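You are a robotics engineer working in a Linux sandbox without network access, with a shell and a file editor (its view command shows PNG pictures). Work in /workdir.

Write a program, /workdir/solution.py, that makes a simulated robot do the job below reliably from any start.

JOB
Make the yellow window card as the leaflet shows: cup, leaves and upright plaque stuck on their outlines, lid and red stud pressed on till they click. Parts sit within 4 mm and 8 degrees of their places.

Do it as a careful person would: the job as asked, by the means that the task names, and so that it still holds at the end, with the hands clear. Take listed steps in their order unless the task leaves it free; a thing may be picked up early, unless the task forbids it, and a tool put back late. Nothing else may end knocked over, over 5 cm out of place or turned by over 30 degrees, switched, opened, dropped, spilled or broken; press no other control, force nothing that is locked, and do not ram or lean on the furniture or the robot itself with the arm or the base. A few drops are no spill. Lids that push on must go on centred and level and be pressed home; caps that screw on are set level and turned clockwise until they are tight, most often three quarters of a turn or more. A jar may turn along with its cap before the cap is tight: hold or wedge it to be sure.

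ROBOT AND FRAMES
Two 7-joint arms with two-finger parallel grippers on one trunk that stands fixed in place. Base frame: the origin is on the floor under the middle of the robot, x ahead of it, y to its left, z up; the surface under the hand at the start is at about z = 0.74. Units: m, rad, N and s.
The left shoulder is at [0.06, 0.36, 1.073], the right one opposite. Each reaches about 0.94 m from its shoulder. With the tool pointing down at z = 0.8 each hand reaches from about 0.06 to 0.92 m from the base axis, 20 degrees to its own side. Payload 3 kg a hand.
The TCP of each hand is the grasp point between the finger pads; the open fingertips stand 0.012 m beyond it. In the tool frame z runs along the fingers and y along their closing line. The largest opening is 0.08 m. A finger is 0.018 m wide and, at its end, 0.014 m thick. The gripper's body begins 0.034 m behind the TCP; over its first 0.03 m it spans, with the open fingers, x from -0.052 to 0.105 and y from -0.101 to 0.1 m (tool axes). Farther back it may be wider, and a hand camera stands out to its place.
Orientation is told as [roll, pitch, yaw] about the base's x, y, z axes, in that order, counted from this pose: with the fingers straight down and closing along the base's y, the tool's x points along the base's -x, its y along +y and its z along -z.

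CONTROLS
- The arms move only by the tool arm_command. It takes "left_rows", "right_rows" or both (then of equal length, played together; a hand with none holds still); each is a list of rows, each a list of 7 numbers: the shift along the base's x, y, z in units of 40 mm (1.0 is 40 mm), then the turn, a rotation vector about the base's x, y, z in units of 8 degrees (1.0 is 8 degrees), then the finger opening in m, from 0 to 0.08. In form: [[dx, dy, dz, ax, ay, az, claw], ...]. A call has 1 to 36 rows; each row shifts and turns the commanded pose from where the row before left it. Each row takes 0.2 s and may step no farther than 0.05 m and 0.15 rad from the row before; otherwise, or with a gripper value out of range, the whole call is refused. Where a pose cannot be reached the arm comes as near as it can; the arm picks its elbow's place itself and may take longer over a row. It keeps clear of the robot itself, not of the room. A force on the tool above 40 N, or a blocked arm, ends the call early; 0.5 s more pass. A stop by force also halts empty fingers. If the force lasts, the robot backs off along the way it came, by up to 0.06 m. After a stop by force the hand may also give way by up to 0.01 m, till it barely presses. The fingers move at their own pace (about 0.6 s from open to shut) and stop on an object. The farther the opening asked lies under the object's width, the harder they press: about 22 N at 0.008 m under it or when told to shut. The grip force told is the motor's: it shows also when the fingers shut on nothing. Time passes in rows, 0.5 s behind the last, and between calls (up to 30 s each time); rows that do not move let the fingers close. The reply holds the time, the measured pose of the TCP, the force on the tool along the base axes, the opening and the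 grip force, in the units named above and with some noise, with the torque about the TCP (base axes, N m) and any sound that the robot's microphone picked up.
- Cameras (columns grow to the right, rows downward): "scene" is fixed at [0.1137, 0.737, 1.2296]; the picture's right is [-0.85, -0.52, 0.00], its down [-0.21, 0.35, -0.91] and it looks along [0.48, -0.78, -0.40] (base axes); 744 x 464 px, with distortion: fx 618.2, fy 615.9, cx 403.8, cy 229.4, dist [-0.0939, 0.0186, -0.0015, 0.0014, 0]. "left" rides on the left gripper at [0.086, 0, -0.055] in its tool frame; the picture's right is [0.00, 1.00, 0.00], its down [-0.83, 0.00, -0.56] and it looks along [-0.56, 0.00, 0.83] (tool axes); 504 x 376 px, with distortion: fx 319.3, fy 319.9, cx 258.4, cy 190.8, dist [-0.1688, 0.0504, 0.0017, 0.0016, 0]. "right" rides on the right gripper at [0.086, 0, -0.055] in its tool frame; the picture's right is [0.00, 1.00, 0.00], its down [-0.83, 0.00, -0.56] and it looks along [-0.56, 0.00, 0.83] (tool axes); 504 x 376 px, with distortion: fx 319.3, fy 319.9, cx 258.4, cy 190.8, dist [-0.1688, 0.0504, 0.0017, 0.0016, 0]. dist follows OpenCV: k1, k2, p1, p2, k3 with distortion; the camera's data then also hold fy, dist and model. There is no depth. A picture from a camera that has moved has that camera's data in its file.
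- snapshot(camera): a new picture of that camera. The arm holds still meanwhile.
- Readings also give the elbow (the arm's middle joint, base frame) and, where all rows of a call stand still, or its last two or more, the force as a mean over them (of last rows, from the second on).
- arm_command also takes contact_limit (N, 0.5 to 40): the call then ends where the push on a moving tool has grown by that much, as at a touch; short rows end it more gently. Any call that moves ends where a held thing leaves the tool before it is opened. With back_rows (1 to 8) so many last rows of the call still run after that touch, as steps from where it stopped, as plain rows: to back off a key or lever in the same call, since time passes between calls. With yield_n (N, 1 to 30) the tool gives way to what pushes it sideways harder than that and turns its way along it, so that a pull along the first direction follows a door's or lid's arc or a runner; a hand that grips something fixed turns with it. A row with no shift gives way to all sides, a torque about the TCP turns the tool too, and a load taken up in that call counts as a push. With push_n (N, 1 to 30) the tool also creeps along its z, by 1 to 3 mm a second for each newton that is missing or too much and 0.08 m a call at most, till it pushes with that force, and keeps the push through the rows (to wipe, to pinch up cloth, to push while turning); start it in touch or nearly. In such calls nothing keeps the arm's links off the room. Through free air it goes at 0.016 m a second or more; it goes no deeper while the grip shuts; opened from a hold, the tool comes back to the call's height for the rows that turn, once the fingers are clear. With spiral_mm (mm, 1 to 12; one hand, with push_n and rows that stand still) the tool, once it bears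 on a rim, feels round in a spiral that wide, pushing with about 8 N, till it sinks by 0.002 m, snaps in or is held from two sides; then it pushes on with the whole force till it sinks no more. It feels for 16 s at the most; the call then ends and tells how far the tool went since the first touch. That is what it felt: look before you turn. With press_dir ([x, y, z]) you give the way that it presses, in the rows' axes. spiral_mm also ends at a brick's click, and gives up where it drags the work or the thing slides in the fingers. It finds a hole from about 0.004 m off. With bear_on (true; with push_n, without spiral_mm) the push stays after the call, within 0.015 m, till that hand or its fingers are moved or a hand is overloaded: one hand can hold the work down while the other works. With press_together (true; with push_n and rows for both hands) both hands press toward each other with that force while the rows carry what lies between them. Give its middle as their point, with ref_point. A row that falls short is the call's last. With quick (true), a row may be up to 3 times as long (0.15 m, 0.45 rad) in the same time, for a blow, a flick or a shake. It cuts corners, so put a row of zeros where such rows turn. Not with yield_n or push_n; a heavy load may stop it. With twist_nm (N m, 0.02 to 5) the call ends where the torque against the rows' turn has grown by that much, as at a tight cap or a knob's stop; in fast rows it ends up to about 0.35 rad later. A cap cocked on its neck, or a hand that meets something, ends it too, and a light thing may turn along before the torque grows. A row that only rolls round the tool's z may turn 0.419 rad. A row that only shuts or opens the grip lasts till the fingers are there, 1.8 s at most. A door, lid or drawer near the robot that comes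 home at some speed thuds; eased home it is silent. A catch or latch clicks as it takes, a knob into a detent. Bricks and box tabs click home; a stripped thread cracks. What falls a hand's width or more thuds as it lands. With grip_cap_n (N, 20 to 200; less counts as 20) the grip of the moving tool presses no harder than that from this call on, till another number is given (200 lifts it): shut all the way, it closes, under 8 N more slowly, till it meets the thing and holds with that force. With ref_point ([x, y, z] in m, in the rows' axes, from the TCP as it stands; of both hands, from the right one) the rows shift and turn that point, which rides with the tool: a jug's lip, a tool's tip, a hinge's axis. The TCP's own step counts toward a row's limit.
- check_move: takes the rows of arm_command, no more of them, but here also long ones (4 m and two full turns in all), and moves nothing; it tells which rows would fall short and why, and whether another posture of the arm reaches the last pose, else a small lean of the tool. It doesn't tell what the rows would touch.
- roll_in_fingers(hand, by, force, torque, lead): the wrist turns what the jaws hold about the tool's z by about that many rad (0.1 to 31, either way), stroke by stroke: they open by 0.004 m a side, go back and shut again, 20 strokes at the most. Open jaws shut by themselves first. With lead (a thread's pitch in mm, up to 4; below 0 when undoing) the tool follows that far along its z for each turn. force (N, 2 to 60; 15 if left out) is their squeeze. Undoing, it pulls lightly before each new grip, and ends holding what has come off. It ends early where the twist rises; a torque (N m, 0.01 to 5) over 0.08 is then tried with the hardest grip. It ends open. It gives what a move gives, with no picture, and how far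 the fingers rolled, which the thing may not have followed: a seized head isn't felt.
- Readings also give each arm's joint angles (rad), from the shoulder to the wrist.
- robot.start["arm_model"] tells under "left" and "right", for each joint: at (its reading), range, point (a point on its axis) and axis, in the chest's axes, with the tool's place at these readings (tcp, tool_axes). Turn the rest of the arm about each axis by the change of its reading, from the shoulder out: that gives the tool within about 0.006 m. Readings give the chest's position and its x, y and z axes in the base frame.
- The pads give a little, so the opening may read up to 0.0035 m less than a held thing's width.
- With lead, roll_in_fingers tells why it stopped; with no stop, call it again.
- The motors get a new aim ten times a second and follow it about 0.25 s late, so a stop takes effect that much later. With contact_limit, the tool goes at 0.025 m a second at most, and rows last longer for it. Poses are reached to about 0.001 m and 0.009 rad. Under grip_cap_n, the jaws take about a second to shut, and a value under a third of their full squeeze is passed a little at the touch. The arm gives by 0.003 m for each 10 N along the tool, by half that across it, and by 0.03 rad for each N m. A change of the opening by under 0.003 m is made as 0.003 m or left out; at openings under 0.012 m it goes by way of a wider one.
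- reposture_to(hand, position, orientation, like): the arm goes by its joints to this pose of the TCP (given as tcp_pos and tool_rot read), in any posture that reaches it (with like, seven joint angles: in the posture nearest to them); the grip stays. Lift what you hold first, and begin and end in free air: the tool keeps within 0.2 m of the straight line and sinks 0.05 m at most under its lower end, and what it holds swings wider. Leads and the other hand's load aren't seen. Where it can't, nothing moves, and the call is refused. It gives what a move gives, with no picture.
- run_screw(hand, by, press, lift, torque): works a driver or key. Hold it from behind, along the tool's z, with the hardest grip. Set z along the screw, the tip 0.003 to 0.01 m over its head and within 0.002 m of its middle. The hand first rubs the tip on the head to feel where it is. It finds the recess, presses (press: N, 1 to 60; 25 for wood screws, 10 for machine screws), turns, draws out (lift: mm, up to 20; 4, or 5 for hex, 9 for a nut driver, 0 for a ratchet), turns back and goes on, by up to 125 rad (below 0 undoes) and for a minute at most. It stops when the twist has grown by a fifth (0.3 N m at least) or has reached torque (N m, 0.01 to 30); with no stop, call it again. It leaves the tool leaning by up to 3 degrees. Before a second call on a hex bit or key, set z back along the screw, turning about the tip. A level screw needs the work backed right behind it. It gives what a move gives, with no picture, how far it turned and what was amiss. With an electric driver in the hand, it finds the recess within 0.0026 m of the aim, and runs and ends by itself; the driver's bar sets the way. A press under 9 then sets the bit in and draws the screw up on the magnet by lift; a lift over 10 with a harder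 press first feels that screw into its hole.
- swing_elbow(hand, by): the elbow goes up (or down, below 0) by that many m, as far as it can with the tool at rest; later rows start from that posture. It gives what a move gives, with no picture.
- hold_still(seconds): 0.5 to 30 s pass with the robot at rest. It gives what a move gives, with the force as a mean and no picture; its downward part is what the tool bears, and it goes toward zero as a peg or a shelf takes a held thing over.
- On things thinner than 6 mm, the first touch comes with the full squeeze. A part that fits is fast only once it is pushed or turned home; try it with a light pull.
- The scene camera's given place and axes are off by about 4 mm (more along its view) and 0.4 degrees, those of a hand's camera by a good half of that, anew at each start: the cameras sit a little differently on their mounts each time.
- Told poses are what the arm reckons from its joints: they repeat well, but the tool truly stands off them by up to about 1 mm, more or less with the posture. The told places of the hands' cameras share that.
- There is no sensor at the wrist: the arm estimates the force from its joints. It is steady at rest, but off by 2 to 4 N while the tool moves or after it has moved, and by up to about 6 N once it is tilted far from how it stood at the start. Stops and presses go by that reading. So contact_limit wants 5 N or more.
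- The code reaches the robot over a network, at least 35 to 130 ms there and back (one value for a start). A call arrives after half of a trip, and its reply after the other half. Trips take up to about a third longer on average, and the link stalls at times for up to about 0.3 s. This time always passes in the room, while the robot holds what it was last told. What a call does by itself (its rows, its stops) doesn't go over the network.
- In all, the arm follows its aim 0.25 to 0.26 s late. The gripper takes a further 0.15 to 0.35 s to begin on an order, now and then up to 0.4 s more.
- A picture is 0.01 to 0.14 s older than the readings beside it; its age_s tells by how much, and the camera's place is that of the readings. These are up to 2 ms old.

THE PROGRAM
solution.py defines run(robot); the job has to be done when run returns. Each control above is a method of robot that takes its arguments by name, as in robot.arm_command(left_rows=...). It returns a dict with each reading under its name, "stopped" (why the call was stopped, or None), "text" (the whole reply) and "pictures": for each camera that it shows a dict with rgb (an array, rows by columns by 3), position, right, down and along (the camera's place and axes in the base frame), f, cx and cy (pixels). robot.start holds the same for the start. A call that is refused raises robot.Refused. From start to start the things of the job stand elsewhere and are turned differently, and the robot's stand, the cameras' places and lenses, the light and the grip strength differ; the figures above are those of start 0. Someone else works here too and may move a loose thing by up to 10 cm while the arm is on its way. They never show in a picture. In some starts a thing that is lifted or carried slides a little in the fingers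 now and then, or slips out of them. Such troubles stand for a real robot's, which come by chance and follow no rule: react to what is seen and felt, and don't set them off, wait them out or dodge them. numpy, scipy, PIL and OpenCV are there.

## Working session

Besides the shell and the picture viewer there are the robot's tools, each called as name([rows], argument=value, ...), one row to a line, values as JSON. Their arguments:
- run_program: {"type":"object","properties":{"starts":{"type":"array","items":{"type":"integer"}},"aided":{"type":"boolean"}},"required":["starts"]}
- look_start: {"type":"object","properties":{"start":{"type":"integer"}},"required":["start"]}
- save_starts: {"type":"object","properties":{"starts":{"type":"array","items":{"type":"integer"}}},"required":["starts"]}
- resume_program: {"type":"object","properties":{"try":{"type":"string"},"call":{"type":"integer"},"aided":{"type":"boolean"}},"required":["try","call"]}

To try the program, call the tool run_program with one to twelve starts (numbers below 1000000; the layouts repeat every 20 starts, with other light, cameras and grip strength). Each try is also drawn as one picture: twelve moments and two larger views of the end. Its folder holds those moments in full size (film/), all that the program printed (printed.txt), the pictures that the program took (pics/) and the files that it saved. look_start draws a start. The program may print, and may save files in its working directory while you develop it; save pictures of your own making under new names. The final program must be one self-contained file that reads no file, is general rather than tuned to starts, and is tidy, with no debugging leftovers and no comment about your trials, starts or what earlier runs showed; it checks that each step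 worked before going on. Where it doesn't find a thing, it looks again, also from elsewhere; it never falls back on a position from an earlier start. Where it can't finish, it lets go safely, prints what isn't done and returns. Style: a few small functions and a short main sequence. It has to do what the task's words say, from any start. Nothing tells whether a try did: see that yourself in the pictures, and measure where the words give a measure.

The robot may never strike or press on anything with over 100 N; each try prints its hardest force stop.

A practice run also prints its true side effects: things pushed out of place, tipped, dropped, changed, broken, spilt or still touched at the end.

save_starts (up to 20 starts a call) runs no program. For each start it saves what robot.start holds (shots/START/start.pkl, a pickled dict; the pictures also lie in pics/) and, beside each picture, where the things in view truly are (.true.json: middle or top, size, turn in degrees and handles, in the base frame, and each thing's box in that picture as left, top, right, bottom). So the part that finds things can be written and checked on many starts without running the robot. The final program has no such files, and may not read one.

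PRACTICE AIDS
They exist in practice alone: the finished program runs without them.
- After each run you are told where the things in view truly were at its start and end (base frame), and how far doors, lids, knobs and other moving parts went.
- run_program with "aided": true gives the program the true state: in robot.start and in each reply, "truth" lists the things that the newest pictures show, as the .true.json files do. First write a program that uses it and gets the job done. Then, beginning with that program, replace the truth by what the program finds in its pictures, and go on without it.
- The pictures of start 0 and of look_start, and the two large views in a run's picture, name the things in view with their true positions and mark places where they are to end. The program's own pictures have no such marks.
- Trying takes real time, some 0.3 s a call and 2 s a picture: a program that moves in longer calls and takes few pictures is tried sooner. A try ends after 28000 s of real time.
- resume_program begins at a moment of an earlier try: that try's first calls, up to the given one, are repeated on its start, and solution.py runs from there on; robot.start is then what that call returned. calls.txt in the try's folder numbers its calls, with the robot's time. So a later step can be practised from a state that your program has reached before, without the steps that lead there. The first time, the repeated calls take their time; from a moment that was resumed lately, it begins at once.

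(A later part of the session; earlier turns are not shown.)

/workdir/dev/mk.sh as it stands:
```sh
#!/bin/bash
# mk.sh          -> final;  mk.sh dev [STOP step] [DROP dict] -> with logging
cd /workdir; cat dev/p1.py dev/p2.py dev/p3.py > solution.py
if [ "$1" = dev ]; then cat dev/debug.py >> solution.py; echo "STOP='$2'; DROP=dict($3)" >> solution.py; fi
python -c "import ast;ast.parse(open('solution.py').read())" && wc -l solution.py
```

```bash
cd /workdir && dev/mk.sh; grep -E "grasp \w+ |set_aside \[|STOPTEXT| turn |hand_over|inspect \w|survey \{" runs/115_start197/log.txt | cut -c1-200 | head -20
```

```text
1241 solution.py
16 survey {'cup': 0, 'lid': 1, 'bead': 3, 'stud': 1, 'leaf': 1, 'plaque': 1} card [624.5 -27.0 750.7][-89.9 -0.3 -0.0]
32 survey {'cup': 0, 'lid': 1, 'bead': 3, 'stud': 1, 'leaf': 1, 'plaque': 1} card [624.5 -27.0 750.7][-89.9 -0.3 0.0]
50 survey {'cup': 1, 'lid': 1, 'bead': 3, 'stud': 1, 'leaf': 1, 'plaque': 1} card [624.3 -27.8 751.8][-89.9 -0.2 0.2]
57 STOPTEXT stopped in row 4 (right hand): the force on the tool passed its limit at 40 N (the readings are from after the stop); the commanded pose is now the measured one [0.6856, -0.2011, 0.7706] [
58 turn leaf [685.6 -201.5 750.0][2.3 -0.0 0.0] edge True -> [([0.597, -0.011, 0.756], -125.0, 0), ([0.689, -0.201, 0.756], -90.0, 44)]
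74 survey {'cup': 1, 'lid': 1, 'bead': 3, 'stud': 1, 'leaf': 1, 'plaque': 1} card [624.3 -27.8 751.8][-89.9 -0.2 0.2]
92 survey {'cup': 1, 'lid': 1, 'bead': 3, 'stud': 1, 'leaf': 1, 'plaque': 1} card [624.3 -26.9 750.7][-89.9 -0.3 -0.0]
110 survey {'cup': 1, 'lid': 1, 'bead': 3, 'stud': 1, 'leaf': 1, 'plaque': 1} card [624.3 -27.9 751.8][-89.9 -0.2 0.1]
120 turn leaf [685.1 -201.5 750.0][-179.5 -0.0 0.0] edge True -> [([0.598, -0.011, 0.756], -125.0, 0), ([0.686, -0.201, 0.757], -90.0, 90)]
136 survey {'cup': 1, 'lid': 1, 'bead': 3, 'stud': 1, 'leaf': 1, 'plaque': 1} card [624.3 -27.9 751.8][-89.9 -0.2 0.1]
152 set_aside [720.0 -263.4 750.0][0.0 -0.0 0.0]
152 turn leaf [687.0 -200.6 750.0][-179.8 -0.0 0.0] edge True -> [([0.598, -0.011, 0.756], -125.0, 0), ([0.709, -0.25, 0.752], -143.0, 0)]
160 grasp True right leaf [707.5 -251.7 754.2][36.4 -0.0 0.0] grip [ 0. -0.  0.] 
172 inspect leaf 1.0 [0.9 0.4 -0.1][-0.8 -0.0 -0.0]Terr[-0.5 0.5 1.8] yaw125.0 tilt0
179 inspect leaf 1.0 [0.9 0.4 -0.1][-0.7 -0.0 -0.0]Terr[-1.1 0.6 1.7] yaw125.0 tilt0
187 grasp True right plaque [599.7 -169.8 759.2][-0.0 0.0 -0.0] grip [ 0. -0.  0.] 
199 inspect plaque 1.0 [-1.2 1.2 -0.1][0.3 0.1 -0.0]Terr[-0.4 -0.2 1.6] yaw-89.0 tilt0
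206 inspect plaque 1.0 [-1.4 1.2 -0.1][0.4 0.1 -0.0]Terr[-1.4 -0.7 1.8] yaw-89.0 tilt0
```

```bash
cd /workdir && dev/mk.sh && wc -l solution.py && awk 'length>120' solution.py | wc -l && grep -n -i "debug\|truth\|open(\|pickle\|imwrite" solution.py | head; cat dev/endu.py
```

```text
1241 solution.py
1241 solution.py
0
import numpy as np,sys
# start: card x,y,yaw ; cup ; leaf a ; leaf b ; plaque ; stud ; lid
D={400:((628,-33,-91),(657,-34),(601,-17,-126),(595,-45,125),(566,-32,-90),(608,-70),(658,-34)),
401:((626,-34,-89),(657,-33),(599,-18,-124),(592,-48,126),(564,-35,-89),(606,-71),(657,-33)),
402:((674,-31,-89),(705,-30),(648,-15,-124),(643,-47,-55),(613,-30,-89),(655,-69),(705,-29)),
403:((624,-33,-89),(655,-32),(597,-16,-123),(593,-46,126),(562,-34,-88),(605,-70),(655,-32)),
404:((627,-32,-90),(657,-32),(601,-16,-125),(595,-45,125),(566,-32,-90),(607,-69),(657,-31)),
405:((623,-29,-89),(653,-29),(597,-12,-124),(592,-43,126),(562,-30,-89),(604,-66),(653,-30)),
406:((624,-40,-90),(654,-40),(598,-22,-125),(592,-53,125),(562,-39,-90),(604,-77),(654,-40)),
407:((587,-30,-90),(616,-29),(561,-13,-125),(554,-43,125),(526,-28,-90),(567,-67),(616,-29)),
408:((627,-30,-91),(657,-31),(600,-13,-126),(595,-43,124),(564,-28,-92),(606,-67),(657,-30)),
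409:((621,-34,-90),(651,-33),(594,-17,-125),(589,-47,125),(559,-33,-90),(600,-71),(651,-33))}
N=(('cup',0,30,None),('leaf1',-16,-27,-35),('leaf2',13,-33,35),('plaque',0,-60,0),('stud',37,-20,None),('lid',0,30,None))
for s,(c,*P) in D.items():
    a=np.radians(c[2]);R=np.array([[np.cos(a),np.sin(a)],[-np.sin(a),np.cos(a)]]);o=[]
    for (k,u,v,y),p in zip(N,P):
        e=R@(np.array(p[:2])-c[:2])-[u,v]
        o.append(f"{k}({e[0]:+.1f},{e[1]:+.1f}"+('' if y is None else f",{(p[2]-c[2]-y+90)%180-90:+.0f}d")+')')
    print(s,*o)
```

```bash
cd /workdir && sed -n 1,430p solution.py
```

```text
"""Makes the yellow window card: cup, beads, lid, fold, stud, leaves and plaque.

Poses are 4 x 4 matrices in metres. A thing's origin is the middle of its foot and it is
gripped along its y. A hand's origin is its TCP, with x away from its camera and z up the
fingers. The card's origin lies under the middle of its back panel, with x away from the
hinge and y toward the window.
"""
import re
from collections import namedtuple
from contextlib import suppress
from functools import partial
from itertools import chain, combinations, product

import cv2
import numpy as np
from scipy.spatial.transform import Rotation

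TABLE, BOARD = 0.740, 0.750
HOVER, CARRY, LIFT, CLOSE = 0.075, 0.04, 0.035, 0.03
TRIES = 6


class Unfinished(Exception):
    """A step cannot be done."""


# ---------------------------------------------------------------- poses

def pose(x=0.0, y=0.0, z=0.0, yaw=0.0, lean=0.0, roll=0.0):
    """Angles in degrees; a positive lean points the fingers away from the camera."""
    out = np.eye(4)
    out[:3, :3] = Rotation.from_euler('xyz', [roll, -lean, yaw], degrees=True).as_matrix()
    out[:3, 3] = x, y, z
    return out


def angles(of):
    roll, pitch, yaw = Rotation.from_matrix(of[:3, :3]).as_euler('xyz', degrees=True)
    return np.array([yaw, -pitch, roll])


def wrap(angle, middle=0.0, period=360.0):
    return (angle - middle + period / 2) % period - period / 2 + middle


def carry(by, points):
    """The points moved by a pose."""
    return points @ by[:3, :3].T + by[:3, 3]


def within(frame, thing):
    """The thing's pose as seen from the frame."""
    return np.linalg.inv(frame) @ thing


def raised(thing, height):
    return pose(z=height) @ thing


def gap(a, b):
    """The level distance between two poses."""
    return np.linalg.norm(a[:2, 3] - b[:2, 3])


def nearest(things, to, limit=np.inf):
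    return min((t for t in things if gap(t, to) < limit), key=lambda t: gap(t, to), default=None)


# ---------------------------------------------------------------- what the parts look like

def edges(corners, wall=0.0, step=3.0):
    """Short edges along (x, y, z) corners in mm, the inside to their left, over a wall."""
    corners = np.array(corners, float)
    points = [np.linspace(a, b, int(np.linalg.norm(b - a) / step) + 1, endpoint=False)
              for a, b in zip(corners, corners[1:])]
    points = np.vstack(points + [corners[-1]])
    points = np.c_[points, np.full(len(points), wall)] / 1000
    return np.stack([points[:-1], points[1:]], 1)


def circle(radius, z, wall=0.0, count=40):
    turn = np.linspace(0, 2 * np.pi, count + 1)
    return edges(np.c_[radius * np.cos(turn), radius * np.sin(turn), z + 0 * turn], wall, np.inf)


def oblong(x, y, z, wall=0.0):
    return edges([(x, y, z), (-x, y, z), (-x, -y, z), (x, -y, z), (x, y, z)], wall)


def leaf_outline():
    side = [(13.7 * t, 6.5 * (1 - t * t), 5.4) for t in np.linspace(1, -1, 17)]
    return edges(side + [(-x, -y, z) for x, y, z in side[1:]])


def open_card_outline():
    back = edges([(-50, -75, 1.3), (50, -75, 1.3), (50, 75, 1.3), (-50, 75, 1.3)], 1.3, 4)
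    cover = np.vstack([edges([(0, 75, 0), (-100, 75, 0), (-100, -75, 0), (0, -75, 0)], 1.3, 12),
                       circle(33, 0, count=24)[:, ::-1] + [-0.05, 0.03, 0, 0]])
    cover[..., :3] = carry(pose(-0.05, 0, 0.0013, lean=-12), cover[..., :3])
    return np.vstack([back, cover])


def shut_card_outline():
    flower = np.vstack([circle(33, 2.6), circle(42, 2.6)[:, ::-1]])
    return np.vstack([oblong(50, 75, 2.6, 2.6), flower + [0, 0.03, 0, 0]])


def pads_outline():
    pad = edges([(9, 40.2, -0.3), (9, 40.3, 6.2), (9, 48.5, 6.4), (-9, 48.2, 6.8),
                 (-9, 49.5, 6.6), (-9, 49.3, -8.6), (-9, 38.5, -8.4)], step=2)
    return np.vstack([pad, pad[:, ::-1] * [1, -1, 1, 1]])


# Hue, its spread, and the least and most saturation.
COLOURS = {'pink': (-30, 22, 0.25, 1), 'gold': (37, 13, 0.42, 1), 'red': (-3, 13, 0.42, 1),
           'green': (135, 45, 0.15, 1), 'yellow': (66, 20, 0.25, 0.75), 'wood': (35, 14, 0.21, 0.45),
           'white': (0, 180, 0, 0.22), 'any': (0, 180, 0, 1)}

# Across the outline the tone falls by the contrast at least; period is the turn that looks alike.
Look = namedtuple('Look', 'outline colour tone contrast share radius height period')
LOOKS = {
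    'card': Look(open_card_outline(), 'yellow', 'yellow', 0.06, 0.4, 0.09, 0.008, 360),
    'shut card': Look(shut_card_outline(), 'yellow', 'yellow', 0.06, 0.55, 0.09, 0.003, 360),
    'cup': Look(np.vstack([circle(23.7, 16.5, 16.5), circle(20.9, 16.5)[:, ::-1]]),
                'white', 'white', 0.025, 0.6, 0.024, 0.016, 0),
    'lid': Look(circle(25, 9.8), 'pink', 'green', 0.025, 0.65, 0.028, 0.010, 0),
    'bead': Look(circle(7.75, 8.2, 6.2), 'gold', 'warm', 0.05, 0.35, 0.008, 0.008, 0),
    'stud': Look(circle(8.1, 8.3, 7.8), 'red', 'warm', 0.05, 0.35, 0.009, 0.008, 0),
    'leaf': Look(leaf_outline(), 'green', 'green', 0.07, 0.5, 0.014, 0.013, 180),
    'plaque': Look(oblong(8, 27.9, 5), 'white', 'white', 0.03, 0.6, 0.029, 0.013, 180),
}
PADS = Look(pads_outline(), 'any', 'dark', 0.06, 0.5, 0, 0, 0)


# ---------------------------------------------------------------- seeing

class View:
    """A hand camera's picture, its place corrected by the camera's mounting error."""

    def __init__(self, picture, mount=np.eye(4)):
        told = pose(*picture['position'])
        told[:3, :3] = np.array([picture['right'], picture['down'], picture['along']]).T
        self.picture, self.pose = picture, told @ mount
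        self.eye = self.pose[:3, 3]
        rgb = cv2.GaussianBlur(picture['rgb'].astype(np.float32), (0, 0), 0.6) + 2
        r, g, b = cv2.split(rgb / cv2.GaussianBlur(rgb.sum(2), (0, 0), 12)[..., None])
        self.tone = {'warm': r - b, 'green': g - r, 'yellow': 2 * g - r - b, 'wood': np.minimum(r - g, g - b),
                     'white': np.minimum(np.minimum(r, g), b), 'dark': -rgb.max(2) / 255}
        hue, sat, _ = cv2.split(cv2.cvtColor(rgb / 255, cv2.COLOR_RGB2HSV))
        self.colour = {name: np.float32((abs(wrap(hue - mid)) <= spread) & (low <= sat) & (sat <= high))
                       for name, (mid, spread, low, high) in COLOURS.items()}
        rows, columns = np.indices(hue.shape)
        self.colour['white'][(rows > 0.72 * len(hue)) & (abs(columns - picture['cx']) > 0.33 * picture['f'])] = 0

    def pixels(self, points):
        lens = self.picture
        seen = (points - self.eye) @ self.pose[:3, :3]
        x, y = np.moveaxis(np.clip(seen[..., :2] / np.maximum(seen[..., 2:], 1e-3), -2, 2), -1, 0)
        k1, k2, p1, p2, k3 = lens['dist']
        rr = x * x + y * y
        gain = 1 + rr * (k1 + rr * (k2 + rr * k3))
        x, y = x * gain + 2 * p1 * x * y + p2 * (rr + 2 * x * x), y * gain + 2 * p2 * x * y + p1 * (rr + 2 * y * y)
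        return np.stack([lens['cx'] + lens['f'] * x, lens['cy'] + lens['fy'] * y], -1)

    def shows(self, thing):
        """Whether the thing's place lies well inside the picture, clear of the fingers."""
        column, row = self.pixels(thing[:3, 3]) / self.picture['rgb'].shape[1::-1]
        return 0.1 < column < 0.9 and 0.12 < row < 0.64


def sample(image, pixels):
    """The image's values at the pixels; NaN outside of it."""
    return cv2.remap(image, np.float32(pixels), None, cv2.INTER_LINEAR, borderValue=np.nan)


def plane(x, y, z, cell):
    """A level grid of points over the ranges x and y."""
    xs, ys = np.mgrid[x[0]:x[1]:cell, y[0]:y[1]:cell]
    return np.dstack([xs, ys, z + 0 * xs])


def disc(size):
    return cv2.getStructuringElement(cv2.MORPH_ELLIPSE, (size, size))


def edges_near(view, look, thing, reach):
    """The outline's points, the picture's edges within reach (pixels) of them and their normals."""
    ends, wall = look.outline[..., :3].copy(), look.outline[:, 0, 3]
    eye = within(thing, view.pose)[:3, 3]
    ends[..., 2] -= (wall * (np.cross(eye - ends[:, 0], ends[:, 1] - ends[:, 0])[:, 2] > 0))[:, None]
    drawn = view.pixels(carry(thing, ends))
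    normal = (drawn[:, 1] - drawn[:, 0])[:, ::-1] * [-1, 1]
    normal /= np.linalg.norm(normal, axis=1, keepdims=True) + 1e-9
    steps = np.arange(-reach, reach + 0.01, 0.125)
    across = drawn.mean(1)[:, None] + steps[:, None] * normal[:, None]
    side = 1.25 * normal[:, None]
    tone = view.tone[look.tone]
    fall = np.nan_to_num(sample(tone, across - side) - sample(tone, across + side)) / look.contrast
    fall *= sample(cv2.dilate(view.colour[look.colour], np.ones((7, 7))), across) > 0.5
    best = (np.minimum(fall, 3) + 0.1 * fall - 0.5 * abs(steps) / reach).argmax(1)
    fall *= abs(steps - steps[best, None]) < 2
    peak = np.maximum(fall - 0.8 * fall.max(1, keepdims=True), 0) + 1e-9
    found = drawn.mean(1) + (peak @ steps / peak.sum(1))[:, None] * normal
    return ends.mean(1), found, normal, fall.max(1) > 1


def fit(views, look, guess, spread, reach=0.005):
    """Lays the outline on the pictures' edges. Gives the pose and the least share of edges that agree.

    spread is how far the guess may be off: mm along its x, y, z, then yaw, lean, roll in degrees.
    """
    def moved(by):
        return guess @ pose(*by[:3] / 1000, *by[3:])

    def miss(by):
        drawn = [view.pixels(carry(moved(by), part)) for view, part in zip(views, points)]
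        return ((drawn - found) * normal).sum(2).ravel()

    change, prior = np.zeros(6), np.array(spread, float) ** -2
    reach *= views[-1].picture['f'] / np.linalg.norm(guess[:3, 3] - views[-1].eye)
    for span in np.maximum([reach, reach * 0.7, reach * 0.4, reach * 0.2, 0], 3):
        points, found, normal, strong = map(np.array, zip(*(edges_near(v, look, moved(change), span) for v in views)))
        slope = np.array([miss(change + small) - miss(change) for small in 0.01 * np.eye(6)]) * 100
        for slack in span / np.array([1, 2, 3, 5]):
            error = miss(change)
            weighted = slope * strong.ravel() / (1 + (error / slack) ** 2) ** 2 / (2 * slack) ** 2
            change -= np.linalg.solve(weighted @ slope.T + np.diag(prior), weighted @ error + prior * change)
    return moved(change), (strong & (abs(miss(change)) < 1.3).reshape(strong.shape)).mean(1).min()


def guesses(view, look, board):
    """Rough poses, on or beside the board, where the picture falls off in tone along the outline."""
    cell = 0.007 if look.period == 360 else 0.002
    grid = plane(board[0] + [-0.1, 0.1], board[1] + [-0.12, 0.12], BOARD + look.height, cell)
    pixels = view.pixels(grid)
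    tone = sample(view.tone[look.tone], pixels)
    own, pink, wood = (np.nan_to_num(sample(view.colour[c], pixels)) for c in (look.colour, 'pink', 'wood'))
    ground = cv2.GaussianBlur(pink + wood, (0, 0), (0.007 + look.radius) / cell) > 0.55
    ground |= over(board, grid, 0.01)
    core = 2 * round(0.35 * look.radius / cell) + 1
    cells = np.flatnonzero(ground & ((cv2.blur(own, (core, core)) > 0.45) | (look.colour == 'pink')))
    ends = look.outline[..., :3]
    outward = np.cross(ends[:, 1] - ends[:, 0], [0, 0, 1])
    outward *= cell / np.linalg.norm(outward, axis=1, keepdims=True)
    yaws = np.arange(0, max(look.period, 1), 5 if look.period == 360 else 10)
    scores = np.zeros((len(yaws), len(cells)))
    for score, yaw in zip(scores, yaws):
        inner, outer = (np.rint(carry(pose(yaw=yaw), ends.mean(1) + way * outward) / cell).astype(int)
                        @ [grid.shape[1], 1, 0] for way in (-1, 1))
        fall = tone.take(cells[:, None] + inner, mode='clip') - tone.take(cells[:, None] + outer, mode='clip')
        score += np.fmin(np.fmax(fall / look.contrast / 1.5, 0), 1).mean(1)
    places, best = grid.reshape(-1, 3)[cells, :2], scores.max(0, initial=0)
    for _ in range(6):
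        if best.max(initial=0) < 0.45:
            break
        at = best.argmax()
        yield pose(*places[at], BOARD + 0.008 * (look.period == 180), yaws[scores[:, at].argmax()])
        best[np.linalg.norm(places - places[at], axis=1) < 1.4 * look.radius] = 0


def at_level(view, thing, level):
    """The pose slid along the line of sight to a height."""
    ray = thing[:3, 3] - view.eye
    return pose(*ray * (level - thing[2, 3]) / ray[2]) @ thing


def settle(view, kind, thing, level):
    """The thing measured anew, knowing the level at which it rests, and how well it is seen."""
    look = LOOKS[kind]
    return fit([view], look, at_level(view, thing, level), (5, 5, 0.5, 10 if look.period else 0.1, 0.5, 0.5))


def pinpoint(views, kind, thing):
    """The thing's pose, height and tilt included, if pictures from two heights agree on it."""
    look, tilt = LOOKS[kind], 0.1 if kind in ('bead', 'stud') else 6
    spread = 5, 5, 8, look.period / 18 + 0.1, tilt, tilt
    fits = [fit(views, look, at_level(views[0], thing, thing[2, 3] + rise), spread) for rise in (0, -0.01, 0.01)]
    return next(iter(distinct(fits, look)), None)


def over(board, points, margin=0.0):
    """Which of the points lie over the board."""
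    return (abs(points[..., :2] - board.mean(1)) < np.ptp(board, axis=1) / 2 + margin).all(-1)


def measure(view, kind, guess, board):
    """The pose of a resting thing near the guess, and how well it is seen."""
    look = LOOKS[kind]
    if look.period == 360:
        return fit([view], look, guess, (10, 10, 1, 5, 0.5, 0.5), 0.012)
    if kind in ('cup', 'lid'):
        tilts = [pose(), pose(lean=15), pose(lean=-15), pose(roll=15), pose(roll=-15)]
        fits = [fit([view], look, guess @ tilt, (8, 8, 6, 0.1, 8, 8)) for tilt in tilts]
        return max(fits, key=lambda f: f[1] + 3 * f[0][2, 2])
    thing, share = fit([view], look, guess, (8, 8, 6, 10 if look.period else 0.1, 0.1, 0.1))
    if kind == 'plaque':
        thing = max(thing, thing @ pose(yaw=180), key=lambda t: lettering(view, t))
        share *= lettering(view, thing) > 0.4
    if look.period:
        return thing, share
    on_board, on_table = (settle(view, kind, thing, level) for level in (BOARD, TABLE))
    likely = 0.15 * over(board, on_board[0][:3, 3]) - 0.15 * (not over(board, on_table[0][:3, 3], 0.004))
    return on_board if on_board[1] + likely >= on_table[1] else on_table


def distinct(fits, look):
    """The well seen things among the fits, each one once, the best seen first."""
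    things = []
    for thing, share in sorted(fits, key=lambda f: -f[1]):
        resting = TABLE - 0.01 < thing[2, 3] < BOARD + 0.025
        if share > look.share and resting and nearest(things, thing, max(look.radius, 0.012)) is None:
            things.append(thing)
    return things


def matches(view, kind, board, known=()):
    """Fits of the thing's outline all over the picture and at the known places."""
    rough = *guesses(view, LOOKS[kind], board), *filter(view.shows, known)
    turns = (0, 180) if kind == 'shut card' else (0,)
    return [measure(view, kind, guess @ pose(yaw=yaw), board) for yaw, guess in product(turns, rough)]


def find(views, kind, board, known=()):
    """The things of this kind that the pictures show."""
    return distinct(chain(*(matches(view, kind, board, known) for view in views)), LOOKS[kind])


def beads_on(view, floor):
    """Where beads lie, in the frame of the cup's floor: up to three discs, apart, that cover the most gold."""
    grid = plane((-0.024, 0.0241), (-0.024, 0.0241), 0.0065, 0.001)
    radius = np.linalg.norm(grid[..., :2], axis=2)
    gold = np.float32((sample(view.tone['warm'], view.pixels(carry(floor, grid))) > 0.08) & (radius < 0.023))
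    gain = (cv2.filter2D(gold, -1, disc(15) / disc(15).sum()) - 0.6)[::2, ::2] * (radius[::2, ::2] < 0.017)
    spots, gain = np.vstack([grid[::2, ::2][gain > 0], np.eye(3)]), np.r_[gain[gain > 0], 0, 0, 0]
    apart = np.linalg.norm(spots[:, None] - spots, axis=2) > 0.0145
    total = (gain[:, None, None] + gain[:, None] + gain) * (apart[:, :, None] & apart[:, None] & apart)
    return [pose(*spots[at, :2]) for at in np.unravel_index(total.argmax(), total.shape) if gain[at] > 0]


def bare_wood(view, length, board, cup):
    """Poses (y along them) and widths of the wooden shapes of that length."""
    grid = plane(*board + [0.003, -0.003], BOARD + 0.007, 0.001)
    pixels = view.pixels(grid)
    pink, red, yellow, green = (cv2.dilate(sample(view.colour[c], pixels), np.ones((7, 7))) > 0.5
                                for c in ('pink', 'red', 'yellow', 'green'))
    blurred = (pink | red) & yellow & ~green  # where these colours meet they look like wood
    wood = (sample(view.tone['wood'], pixels) > 0.025) & ~blurred
    wood &= np.linalg.norm(grid[..., :2] - cup[:2, 3], axis=2) > 0.036
    count, labels = cv2.connectedComponents(cv2.morphologyEx(np.uint8(wood), cv2.MORPH_OPEN, np.ones((3, 3))))
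    for points in (grid[labels == label] for label in range(1, count)):
        x, y, _ = np.linalg.eigh(np.cov(points.T))[1][:, 1]
        turn = pose(yaw=np.degrees(np.arctan2(y, x)))
        width, long, _ = np.ptp(carry(turn.T, points), axis=0)
        if abs(long - length + 0.002) < 0.007 and width < 0.025 and len(points) > 2500 * length:
            yield pose(*points.mean(0)[:2], BOARD) @ turn, width


def find_board(views):
    """The x and y ranges of the pink board."""
    grid = plane((0.25, 1.05), (-0.65, 0.65), BOARD, 0.002)
    pink = np.any([sample(view.colour['pink'], view.pixels(grid)) > 0.5 for view in views], 0)
    pink = cv2.morphologyEx(np.uint8(pink), cv2.MORPH_OPEN, np.ones((15, 15)))
    if pink.sum() < 10000:
        raise Unfinished('the board is not in sight')
    return np.percentile(grid[pink > 0, :2], [0.3, 99.7], axis=0).T


def lettering(view, plaque):
    """How well the plaque reads FOR YOU with the top of the letters toward its x."""
    letters = cv2.putText(np.zeros((60, 300), np.uint8), 'FOR YOU', (5, 50), cv2.FONT_HERSHEY_SIMPLEX, 1.8, 255, 7)
    x, y, width, height = cv2.boundingRect(letters)
    letters = np.pad(cv2.resize(np.float32(letters[y:y + height, x:x + width]), (170, 26)), 8)
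    grid = plane((-0.0051, 0.0053), (-0.0231, 0.0233), 0.005, 0.00025)[::-1, ::-1]
    ink = -np.nan_to_num(sample(view.tone['white'], view.pixels(carry(plaque, grid))))
    return cv2.matchTemplate(ink, cv2.GaussianBlur(letters, (0, 0), 2), cv2.TM_CCOEFF_NORMED).max()


def mounting_error(picture, hand):
    """The camera's true pose in its told one, from where the open hand's pads show."""
    view = View(picture)
    fits = [fit([view], PADS, hand @ pose(*shift), (3, 3, 3, 0.25, 0.25, 0.25))
            for shift in product((0, -0.005, 0.005), repeat=3)]
    pads, share = max(fits, key=lambda f: f[1])
    return within(view.pose, hand @ within(pads, view.pose)) if share > PADS.share else np.eye(4)


# ---------------------------------------------------------------- one hand

class Hand:
    """An arm with its gripper and camera, and the thing that it holds."""

    def __init__(self, robot, side):
        self.robot, self.side = robot, side
        self.sign = 1 if side == 'left' else -1
        self.shoulder = np.array([0.06, 0.36 * self.sign, 1.073])
        self.home, self.ready = pose(0.38, 0.35 * self.sign, 1.0), pose(0.57, 0.33 * self.sign, 0.95)
        self.opening, self.bumps = 0.08, []
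        self.kind = self.grip = self.held = None
        self.busy = self.clicked = False
        self.read(robot.start)
        self.mount = mounting_error(robot.start['pictures'][side], self.pose)

    def read(self, reply):
        roll, pitch, yaw = np.degrees(reply[self.side + '_tool_rot'])
        self.pose = pose(*reply[self.side + '_tcp_pos'], yaw, -pitch, roll)
        self.width, self.stopped = reply[self.side + '_width'], bool(reply.get('stopped'))
        for sound in re.findall('snap|pop', str(reply.get('heard'))):
            self.clicked = sound == 'snap'

    def look(self):
        return View(self.robot.snapshot(camera=self.side)['pictures'][self.side], self.mount)

    def attitude(self, of):
        """Yaw, lean and roll, with the yaw counted within the wrist's range."""
        yaw, lean, roll = angles(of)
        return np.array([wrap(yaw, -65 * self.sign), lean, roll])

    def turn_to(self, goal):
        return np.abs(self.attitude(goal) - self.attitude(self.pose))

    def strain(self, goal):
        """How far the pose lies beyond comfortable reach or on the other hand's side, in mm and degrees."""
        arm = goal[:3, 3] + 0.207 * goal[:3, 2] - self.shoulder
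        wrist = 1000 * np.hypot(arm @ goal[:3, 2], np.linalg.norm(arm @ goal[:3, :2]) - 0.088)
        twist = self.attitude(goal)[0] - np.degrees(np.arctan2(arm[1], arm[0])) + 45 * self.sign
        across = -1000 * self.sign * goal[1, 3]
        return np.maximum([wrist - 708, (wrist - 690) / 10, abs(twist) - 150, across - 170, across / 200], 0).sum()

    def send(self, rows, **options):
        """Plays the rows; tells whether they were stopped."""
```

```bash
cd /workdir && sed -n 430,840p solution.py
```

```text
        """Plays the rows; tells whether they were stopped."""
        for first in range(0, len(rows), 36):
            part = [[*map(float, row), self.opening] for row in rows[first:first + 36]]
            self.read(self.robot.arm_command(**{self.side + '_rows': part}, **options))
            if self.stopped:
                return True
        return False

    def move(self, *path, step=0.035, **options):
        """Goes through the poses, step metres a row; tells whether it was stopped."""
        rows, start = [], self.pose
        for goal in path:
            shift, a, b = goal[:3, 3] - start[:3, 3], self.attitude(start), self.attitude(goal)
            count = int(max(np.linalg.norm(shift) / step, np.linalg.norm(b - a) / 7.5)) + 1
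            turns = [pose(0, 0, 0, *between)[:3, :3] for between in np.linspace(a, b, count + 1)]
            rows += [[*shift / count / 0.04, *Rotation.from_matrix(new @ old.T).as_rotvec(degrees=True) / 8]
                     for old, new in zip(turns, turns[1:])]
            start = goal
        return self.send(rows + [np.zeros(6)], **options)

    def parked(self):
        return gap(self.pose, self.home) < 0.01

    def raise_elbow(self):
        self.read(self.robot.swing_elbow(hand=self.side, by=0.3))

    def swing_to(self, goal):
        """Goes to an upright pose by the joints, so that the elbow ends on top however it has drifted."""
        with suppress(self.robot.Refused):
            self.read(self.robot.reposture_to(hand=self.side, position=goal[:3, 3].tolist(),
                                              orientation=[0, 0, 0], like=[0, 0.1, 0, 2.3, 0, 0.7, 0]))

    def touch(self, goal, force=6):
        """Eases toward the pose till it meets something; tells whether it did."""
        return self.move(goal, step=0.0016, contact_limit=force)

    def press(self, force, **options):
        self.send(np.zeros((8, 6)), push_n=force, press_dir=[0, 0, -1], **options)

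    def set_fingers(self, opening):
        self.opening = opening
        self.send(np.zeros((2, 6)), grip_cap_n=20 if self.kind == 'cup' else 200)

    def close_on(self, kind, grip):
        self.kind, self.grip, self.held = kind, grip, np.linalg.inv(grip.pose)
        self.set_fingers(0)

    def holds(self):
        """Whether the fingers still stand as wide as the thing that they took."""
        if self.kind and abs(self.width - self.grip.width) > 0.004:
            self.kind = None
        return self.kind is not None

    def lift(self, height):
        self.move(raised(self.pose, height), step=0.015)

    def take(self, kind, thing, grip, peel=False):
        """Comes down on the thing, grips, peels it off if glued and lifts; tells whether it holds it."""
        goal = thing @ grip.pose
        self.move(raised(goal, 0.02), step=0.01)
        touched = self.move(goal, step=0.005, contact_limit=8)
        if self.pose[2, 3] > goal[2, 3] + 0.0035:
            self.bumps += list(carry(goal, fingertips(grip)))
            self.lift(0.03)
            return False
        if touched:
            self.lift(0.001)
        self.close_on(kind, grip)
        if self.holds():
            tilted = [raised(self.pose, 0.008) @ pose(roll=12)] if peel else []
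            self.move(*tilted, raised(self.pose, LIFT), step=0.015)
        if not self.holds():
            self.release()
        return self.holds()

    def set_down(self, goal):
        """Comes down on the pose till the held thing or the fingers touch; tells whether they did."""
        self.move(raised(goal, 0.009), step=0.005)
        return self.touch(raised(goal, -0.009))

    def release(self):
        """Takes the load off and opens by stages, so that the pads do not drag the thing."""
        self.lift(0.001)
        self.kind = None
        for opening in np.minimum(self.width + np.array([0.0035, 0.012]), 0.08):
            self.set_fingers(float(opening))
        self.lift(0.04)


# ---------------------------------------------------------------- where things go and how they are gripped

RING, POST = pose(0, 0.030, 0.0013), pose(0.037, -0.020, 0.003)
LEAVES = pose(-0.016, -0.027, 0.0026, yaw=-35), pose(0.013, -0.033, 0.0026, yaw=35)
PLAQUE = pose(0, -0.060, 0.0026, yaw=90)
CUP_FLOOR, LID_SEAT = 0.003, 0.009
LID = raised(RING, LID_SEAT)
TOPS = {'cup': 0.0165, 'lid': 0.010, 'stud': 0.009, 'leaf': 0.005, 'plaque': 0.005}

# The width between the pads, the opening on the way down, the fingertips' height over the foot,
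# and the hand's pose in the frame of the thing.
Grip = namedtuple('Grip', 'width opening tips pose spare', defaults=(pose(), False))
GRIPS = {'cup': Grip(0.0475, 0.066, 0.003), 'lid': Grip(0.0545, 0.072, 0.002),
         'bead': Grip(0.015, 0.032, 0.004), 'stud': Grip(0.016, 0.032, 0.002),
         'leaf': Grip(0.012, 0.028, 0.0), 'plaque': Grip(0.055, 0.07, 0.0005)}
# A spare grip serves only to move a thing that is hemmed in to a free spot.
SPARE = {'leaf': [Grip(0.012, 0.02, 0.0, pose(x), True) for x in (0, -0.007, 0.007)]
         + [Grip(0.025, 0.036, 0.0, pose(0, y, yaw=90), True) for y in (0, -0.005, 0.005)],
         'plaque': [Grip(0.015, 0.026, 0.0005, pose(0, y, yaw=90), True) for y in (0, -0.02, 0.02)]}
# A leaf or plaque that is not face up has its y along it; one hand takes its ends, the other its sides.
BY_ENDS = {'leaf': Grip(0.025, 0.04, 0.001), 'plaque': Grip(0.055, 0.07, 0.001)}
BY_SIDES, BY_FACES = Grip(0.0135, 0.028, 0.001, pose(yaw=90)), Grip(0.005, 0.018, 0.003, pose(yaw=90), True)
AROUND = tuple(range(-180, 180, 10))
LEANS = 0, 8, 15, 24, -8, -15, -22, -30, -38
# The underside of the gripper's body: the bar along the fingers' way and the one that bears the camera.
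BODY = (oblong(20, 100, 34)[:, 0, :3],
        edges([(52, 18, 36), (-101, 12, 43), (-101, -12, 43), (52, -18, 36), (52, 18, 36)])[:, 0, :3])


def gripping(grip, yaw, lean):
    """The grip turned and leaned so that the thing lies near the fingertips' low corner."""
    back = np.clip(0.00025 * lean, -0.005, 0.005)
    rise = (0.009 - abs(back)) * abs(np.sin(np.radians(lean)))
    return grip._replace(pose=grip.pose @ pose(0, 0, grip.tips + rise, yaw, lean) @ pose(back, 0, 0.012))


def alike(kind):
    """The turns that leave a thing as it is."""
    return {'leaf': (0, 180), 'plaque': (0,)}.get(kind, AROUND)


def fingertips(grip):
    return np.array([(0, side * (grip.opening / 2 + 0.007), -0.012) for side in (-1, 1)])


def hand_points(grip):
    """The outermost points of the open hand."""
    tips = [(x, y, -0.012) for x in (-0.009, 0, 0.009)
            for y in np.linspace(grip.width / 2 + 0.003, grip.opening / 2 + 0.014, 6)]
    finger = np.array(tips + [(0, grip.opening / 2 + 0.03, 0.015)])
    return np.vstack([finger, finger * [1, -1, 1], *BODY])


# ---------------------------------------------------------------- the bench

class Bench:
    """Both hands and what they have seen."""

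    def __init__(self, robot):
        self.left, self.right = self.hands = Hand(robot, 'left'), Hand(robot, 'right')
        self.things = {kind: [] for kind in GRIPS}
        self.board = self.card = self.rails = None
        self.card_kind, self.cup = 'card', RING

    # -- knowing where things are

    def survey(self, round_=0):
        """Pictures the whole board with the free hands, from other places in each round."""
        views = []
        for hand in (hand for hand in self.hands if not hand.busy):
            side = (0.21, 0.12, 0.3)[round_] * hand.sign
            hand.opening = hand.opening if hand.kind else 0.08
            for x, lean in ((0.70, -10), (0.55, -28)):
                self.travel(hand, pose(x + 0.03 * round_, side, 1.04 - 0.03 * round_, lean=lean))
                views.append(hand.look())
        if self.board is None:
            self.board = find_board(views)
        self.note(views, GRIPS)
        self.card = next(iter(find(views, self.card_kind, self.board)), self.card)
        if self.rails is None:
            self.rails = [(kind, raised(t, -TOPS[kind])) for kind in SPARE for t in self.things[kind]
                          if t[2, 3] > BOARD + 0.004]
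        return views

    def note(self, views, kinds):
        """Replaces what was known of these kinds by what the pictures show."""
        for kind in kinds:
            seen = find(views, kind, self.board, self.things[kind])
            unseen = [t for t in self.things[kind]
                      if nearest(seen, t, 0.015) is None and not any(view.shows(t) for view in views)]
            self.things[kind] = seen + unseen

    def forget(self, place, kinds):
        for kind in kinds:
            self.things[kind] = [t for t in self.things[kind] if gap(t, place) > 0.005]

    def loose(self, kind, place):
        """The things of this kind that are not in the cup or on another outline than the place."""
        taken, reach = ([RING], 0.028) if kind == 'bead' else ([p for p in LEAVES if p is not place], 0.007)
        return [thing for thing in self.things[kind]
                if kind not in ('bead', 'leaf') or nearest(taken, within(self.card, thing), reach) is None]

    def locate(self, kind, place=None):
        """A loose thing of this kind; looks for it and for the card where they are not known."""
        for round_ in range(TRIES + 1):
            if self.card is not None and self.loose(kind, place):
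                return self.loose(kind, place)[0]
            if round_ < TRIES:
                views = self.survey(round_ % 3)
                if kind in BY_ENDS:
                    self.turn_up(kind, views)
        raise Unfinished(f'no {kind} is in sight' if self.card is not None else 'the card is not in sight')

    def track_card(self, view):
        """Brings the card's pose up to date; tells whether it lies about where it did and fits best there."""
        card, share = measure(view, self.card_kind, self.card, self.board)
        rival = max((seen for _, seen in matches(view, self.card_kind, self.board)), default=0)
        if share > max(LOOKS[self.card_kind].share / 2, rival - 0.05) and gap(card, self.card) < 0.01:
            self.card = card
            return True
        return False

    def card_stays(self, hand):
        """Whether the card still lies on the board now that the hand has lifted something off it."""
        view, look = hand.look(), LOOKS[self.card_kind]
        lying, lifted = (fit([view], look, raised(self.card, by), (2, 2, 1, 1, 0.5, 0.5))[1] for by in (0, LIFT))
        return lying > lifted and self.track_card(view)

    def find_card(self, hand):
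        """Finds the card from above its last place, or else anywhere on the board."""
        for round_ in range(4):
            x, y = self.card[:2, 3]
            self.travel(hand, pose(min(x, 0.72), y, BOARD + 0.2, lean=-8))
            for card in find([hand.look()], self.card_kind, self.board)[:1]:
                self.card = card
                return
            if round_ < 3:
                self.survey(round_)
        raise Unfinished('the card is not in sight')

    # -- keeping clear

    def standing(self):
        """Kinds and poses of all that stands on the board; a rail counts as what first lay on it."""
        return self.rails + [(kind, thing) for kind, things in self.things.items() for thing in things]

    def free_spot(self, near, beside=(-0.12, 0.12)):
        """The bare spot of the board that is closest to a place, within a range of y from it."""
        bare = np.clip(self.board + [0.03, -0.03], [[0], [-0.3]], [[0.72], [0.3]])
        xs, ys = np.linspace(*bare[0], 14), np.linspace(*np.clip(near[1, 3] + beside, *bare[1]), 13)
        others = [thing for _, thing in self.standing()]
        others += [self.card @ pose(u, v) for u in np.arange(-0.15, 0.06, 0.05) for v in (-0.075, 0, 0.075)
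                   if u > -0.06 or self.card_kind == 'card']
        spots = [pose(x, y, BOARD) for x, y in product(xs, ys)]
        return min(spots, key=lambda spot: gap(spot, near) + 5 * max(0.07 - gap(spot, nearest(others, spot)), 0))

    def relief(self, but):
        """A function that gives the heights under points, with three margins, leaving out one place."""
        def cells(points):
            return np.rint((points - grid[0, 0])[:, :2] / 0.002).astype(np.int32)

        grid = plane((0.2, 1.1), (-0.7, 0.7), 0, 0.002)
        x, far = grid[..., 0], self.board[0, 1]
        height = np.where(over(self.board, grid), BOARD, TABLE)
        u, v, _ = np.moveaxis(carry(np.linalg.inv(self.card), grid), -1, 0)
        if self.card_kind == 'card':
            height = np.where((abs(u + 0.1) < 0.05) & (abs(v) < 0.075), BOARD - 0.22 * (u + 0.05), height)
        height = np.float32(np.maximum(height, TABLE + 1.7 * (x - max(far + 0.015, but[0, 3] + 0.02))))
        shapes = [carry(thing, LOOKS[kind].outline[:, 0, :3]) for kind, thing in self.standing()
                  if gap(thing, but) > 0.007]
        shapes += [carry(raised(hand.pose, 0.2), bar) for hand in self.hands if hand.busy for bar in BODY]
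        for shape in sorted(shapes, key=lambda shape: shape[0, 2]):
            cv2.fillConvexPoly(height, cv2.convexHull(cells(shape)[:, ::-1].copy()), shape[0, 2])
        layers = np.dstack([cv2.dilate(height, disc(size)) for size in (3, 5, 9)])
        return lambda points: layers[tuple(np.clip(cells(points), 0, np.array(height.shape) - 1).T)]

    def cost(self, hand, grip, goal, relief):
        """How awkward a hand pose is: out of reach, in the way of things, blocked before, or turned far."""
        points = carry(goal, hand_points(grip))
        crowding = np.maximum(relief(points) - points[:, 2:], 0).max(0) @ [4000, 1500, 500]
        for bump in hand.bumps:
            crowding += 3000 * max(0.015 - np.linalg.norm(carry(goal, fingertips(grip)) - bump, axis=1).min(), 0)
        yaw, lean, roll = hand.attitude(goal)
        tilt = 0.25 * (abs(lean) + abs(roll)) + 2 * max(abs(lean) - 31, 0)
        return 5 * hand.strain(goal) + crowding + 0.02 * abs(yaw) + tilt + 25 * grip.spare

    def plan_grasp(self, hand, kind, thing, place, leans, rigid=False):
        """The cost of the grip that serves best both at the thing and at its place, and that grip."""
        here, there = self.relief(thing), self.relief(place)
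        options = []
        for way, lean in product([GRIPS[kind], *SPARE.get(kind, ())], leans):
            grips = [gripping(way, yaw, lean) for yaw in ((0, 180) if kind in SPARE else AROUND)]
            taking = np.array([self.cost(hand, way, thing @ grip.pose, here) for grip in grips])
            if not way.spare:
                placing = np.array([self.cost(hand, way, place @ grip.pose, there) for grip in grips])
            turning = [0.01 * hand.turn_to(thing @ grip.pose).sum() for grip in grips]
            free = len(alike(kind)) > 1 and not rigid
            options += zip(taking + turning + (placing.min() if free else placing), grips)
        return min(options, key=lambda option: option[0])

    def handiest(self, thing, grips):
        """The hand and the grip that are least awkward at the thing."""
        relief = self.relief(thing)
        return min(product(self.hands, grips), key=lambda way: self.cost(*way, thing @ way[1].pose, relief))

    def other(self, hand):
        return self.right if hand is self.left else self.left

    def turning_place(self, hand, at):
        """The pose drawn in to where the hand turns freely: within reach, clear of the leaflet and a busy hand."""
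        other, arm = self.other(hand), at[:2, 3] - hand.shoulder[:2]
        reach = 0.77 - 0.207 * np.linalg.norm(at[:2, 2])
        limits = (np.inf if self.board is None else self.board[0, 1] - 0.07,
                  other.pose[1, 3] - 0.17 if other.busy else np.inf)
        drawn_in = hand.shoulder[:2] + arm * min(reach / np.linalg.norm(arm), 1)
        return pose(*np.minimum(drawn_in, limits) - at[:2, 3]) @ at

    def park(self, hand):
        if not hand.parked():
            self.cross(hand, hand.ready)
            hand.swing_to(hand.home)
            self.cross(hand, hand.home)

    def travel(self, hand, goal):
        """Goes to the pose; the other hand makes way unless it is busy."""
        if not self.other(hand).busy:
            self.park(self.other(hand))
        if hand.parked():
            hand.swing_to(hand.ready)
        self.cross(hand, goal)

    def cross(self, hand, goal):
        """Moves high over the board."""
        for _ in range(3):
            path = [raised(p, max(BOARD + CARRY + 0.015 - p[2, 3], 0)) for p in (hand.pose, goal)]
            if hand.turn_to(goal).max() > 20:
                path[1:1] = [self.turning_place(hand, p) for p in path]
            if not hand.move(*path, goal) and np.linalg.norm((hand.pose - goal)[:3, 3]) < 0.004:
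                return
            if hand.stopped:
                hand.lift(0.02)
                hand.raise_elbow()
        raise Unfinished(f'the {hand.side} hand cannot get where it has to go')

    # -- taking and setting down

    def pick(self, kind, place, leans=LEANS):
        """Takes up a loose thing of this kind, for a place on the card; gives the hand that holds it."""
        for attempt in range(1, 2 * TRIES):
            thing = self.locate(kind, place)
            goal = self.card @ place
            plans = {h: self.plan_grasp(h, kind, thing, goal, leans) for h in self.hands if not h.busy}
            hand = min(plans, key=lambda h: plans[h][0])
            if plans[hand][0] > 1000 / attempt:
                break
            hand.opening = plans[hand][1].opening
            self.travel(hand, raised(thing @ plans[hand][1].pose, HOVER))
            view = hand.look()
            self.note([view], GRIPS)
            thing = nearest(self.loose(kind, place), thing, 0.02)
            if thing is None:
                continue
            if self.grasp(hand, kind, thing, self.plan_grasp(hand, kind, thing, goal, leans)[1], view):
                self.left.bumps, self.right.bumps = [], []
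                if not hand.grip.spare:
                    return hand
                self.set_aside(hand, self.free_spot(thing))
        raise Unfinished(f'the {kind} cannot be picked up')

    def grasp(self, hand, kind, thing, grip, high_view):
        """Takes a last look from close by, grips and lifts; tells whether the hand holds the thing."""
        hand.opening = grip.opening
        self.travel(hand, raised(thing @ grip.pose, CLOSE))
        view = hand.look()
        self.note([view], [kind])
        close = nearest(self.things[kind], thing, 0.006)
        if close is None or close is thing:
            self.forget(thing, [kind])
            close = pinpoint([high_view, view], kind, thing)
        if close is None:
            return False
        if kind == 'leaf':
            close = max(close, close @ pose(yaw=180), key=lambda t: t[:3, 0] @ thing[:3, 0])
        glued = kind not in ('bead', 'stud') and (abs(within(self.card, close)[:2, 3]) < (0.05, 0.075)).all()
        if not hand.take(kind, close, grip, peel=glued):
            return False
        if glued and not self.card_stays(hand):
            hand.set_down(close @ grip.pose)
            hand.release()
            self.find_card(hand)
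            return False
        if not LOOKS[kind].period:
            hand.held = hand.held @ pose(yaw=angles(grip.pose)[0])
        self.forget(close, GRIPS)
        return True

    def set_aside(self, hand, spot):
        """Lays the held thing on a spot of the board and notes where it lies then."""
        kind, goal = hand.kind, spot @ self.plan_placing(hand, spot, AROUND) @ np.linalg.inv(hand.held)
        self.travel(hand, raised(goal, CLOSE))
        hand.set_down(goal)
        hand.release()
        hand.lift(0.035)
        self.note([hand.look()], [kind])

    def turn_up(self, kind, views):
        """Finds a leaf or plaque that shows its bare wood, makes sure from right above and turns it."""
        seen = partial(bare_wood, length=BY_ENDS[kind].width + 0.002, board=self.board, cup=self.card @ RING)
        above = [Grip(0, 0.08, 0, pose(yaw=yaw) @ pose(0.05, 0, 0.07, lean=-25)) for yaw in AROUND]
        for rough, _ in chain(*map(seen, views)):
            hand, grip = self.handiest(rough, above)
            hand.opening = grip.opening
            self.travel(hand, rough @ grip.pose)
            for thing, width in seen(hand.look()):
                if gap(thing, rough) < 0.03:
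                    return self.turn(kind, thing, on_edge=width < 0.009)

    def turn(self, kind, thing, on_edge):
        """Turns a thing over from hand to hand; one on its edge is laid down, or first moved clear."""
        ways = [BY_ENDS[kind]._replace(pose=pose(x), spare=not on_edge) for x in (0, -0.004, 0.004)]
        ways.append(BY_FACES if on_edge else BY_SIDES)
        hand, grip = self.handiest(thing, [gripping(*way) for way in product(ways, (0, 180), (0, -15))])
```

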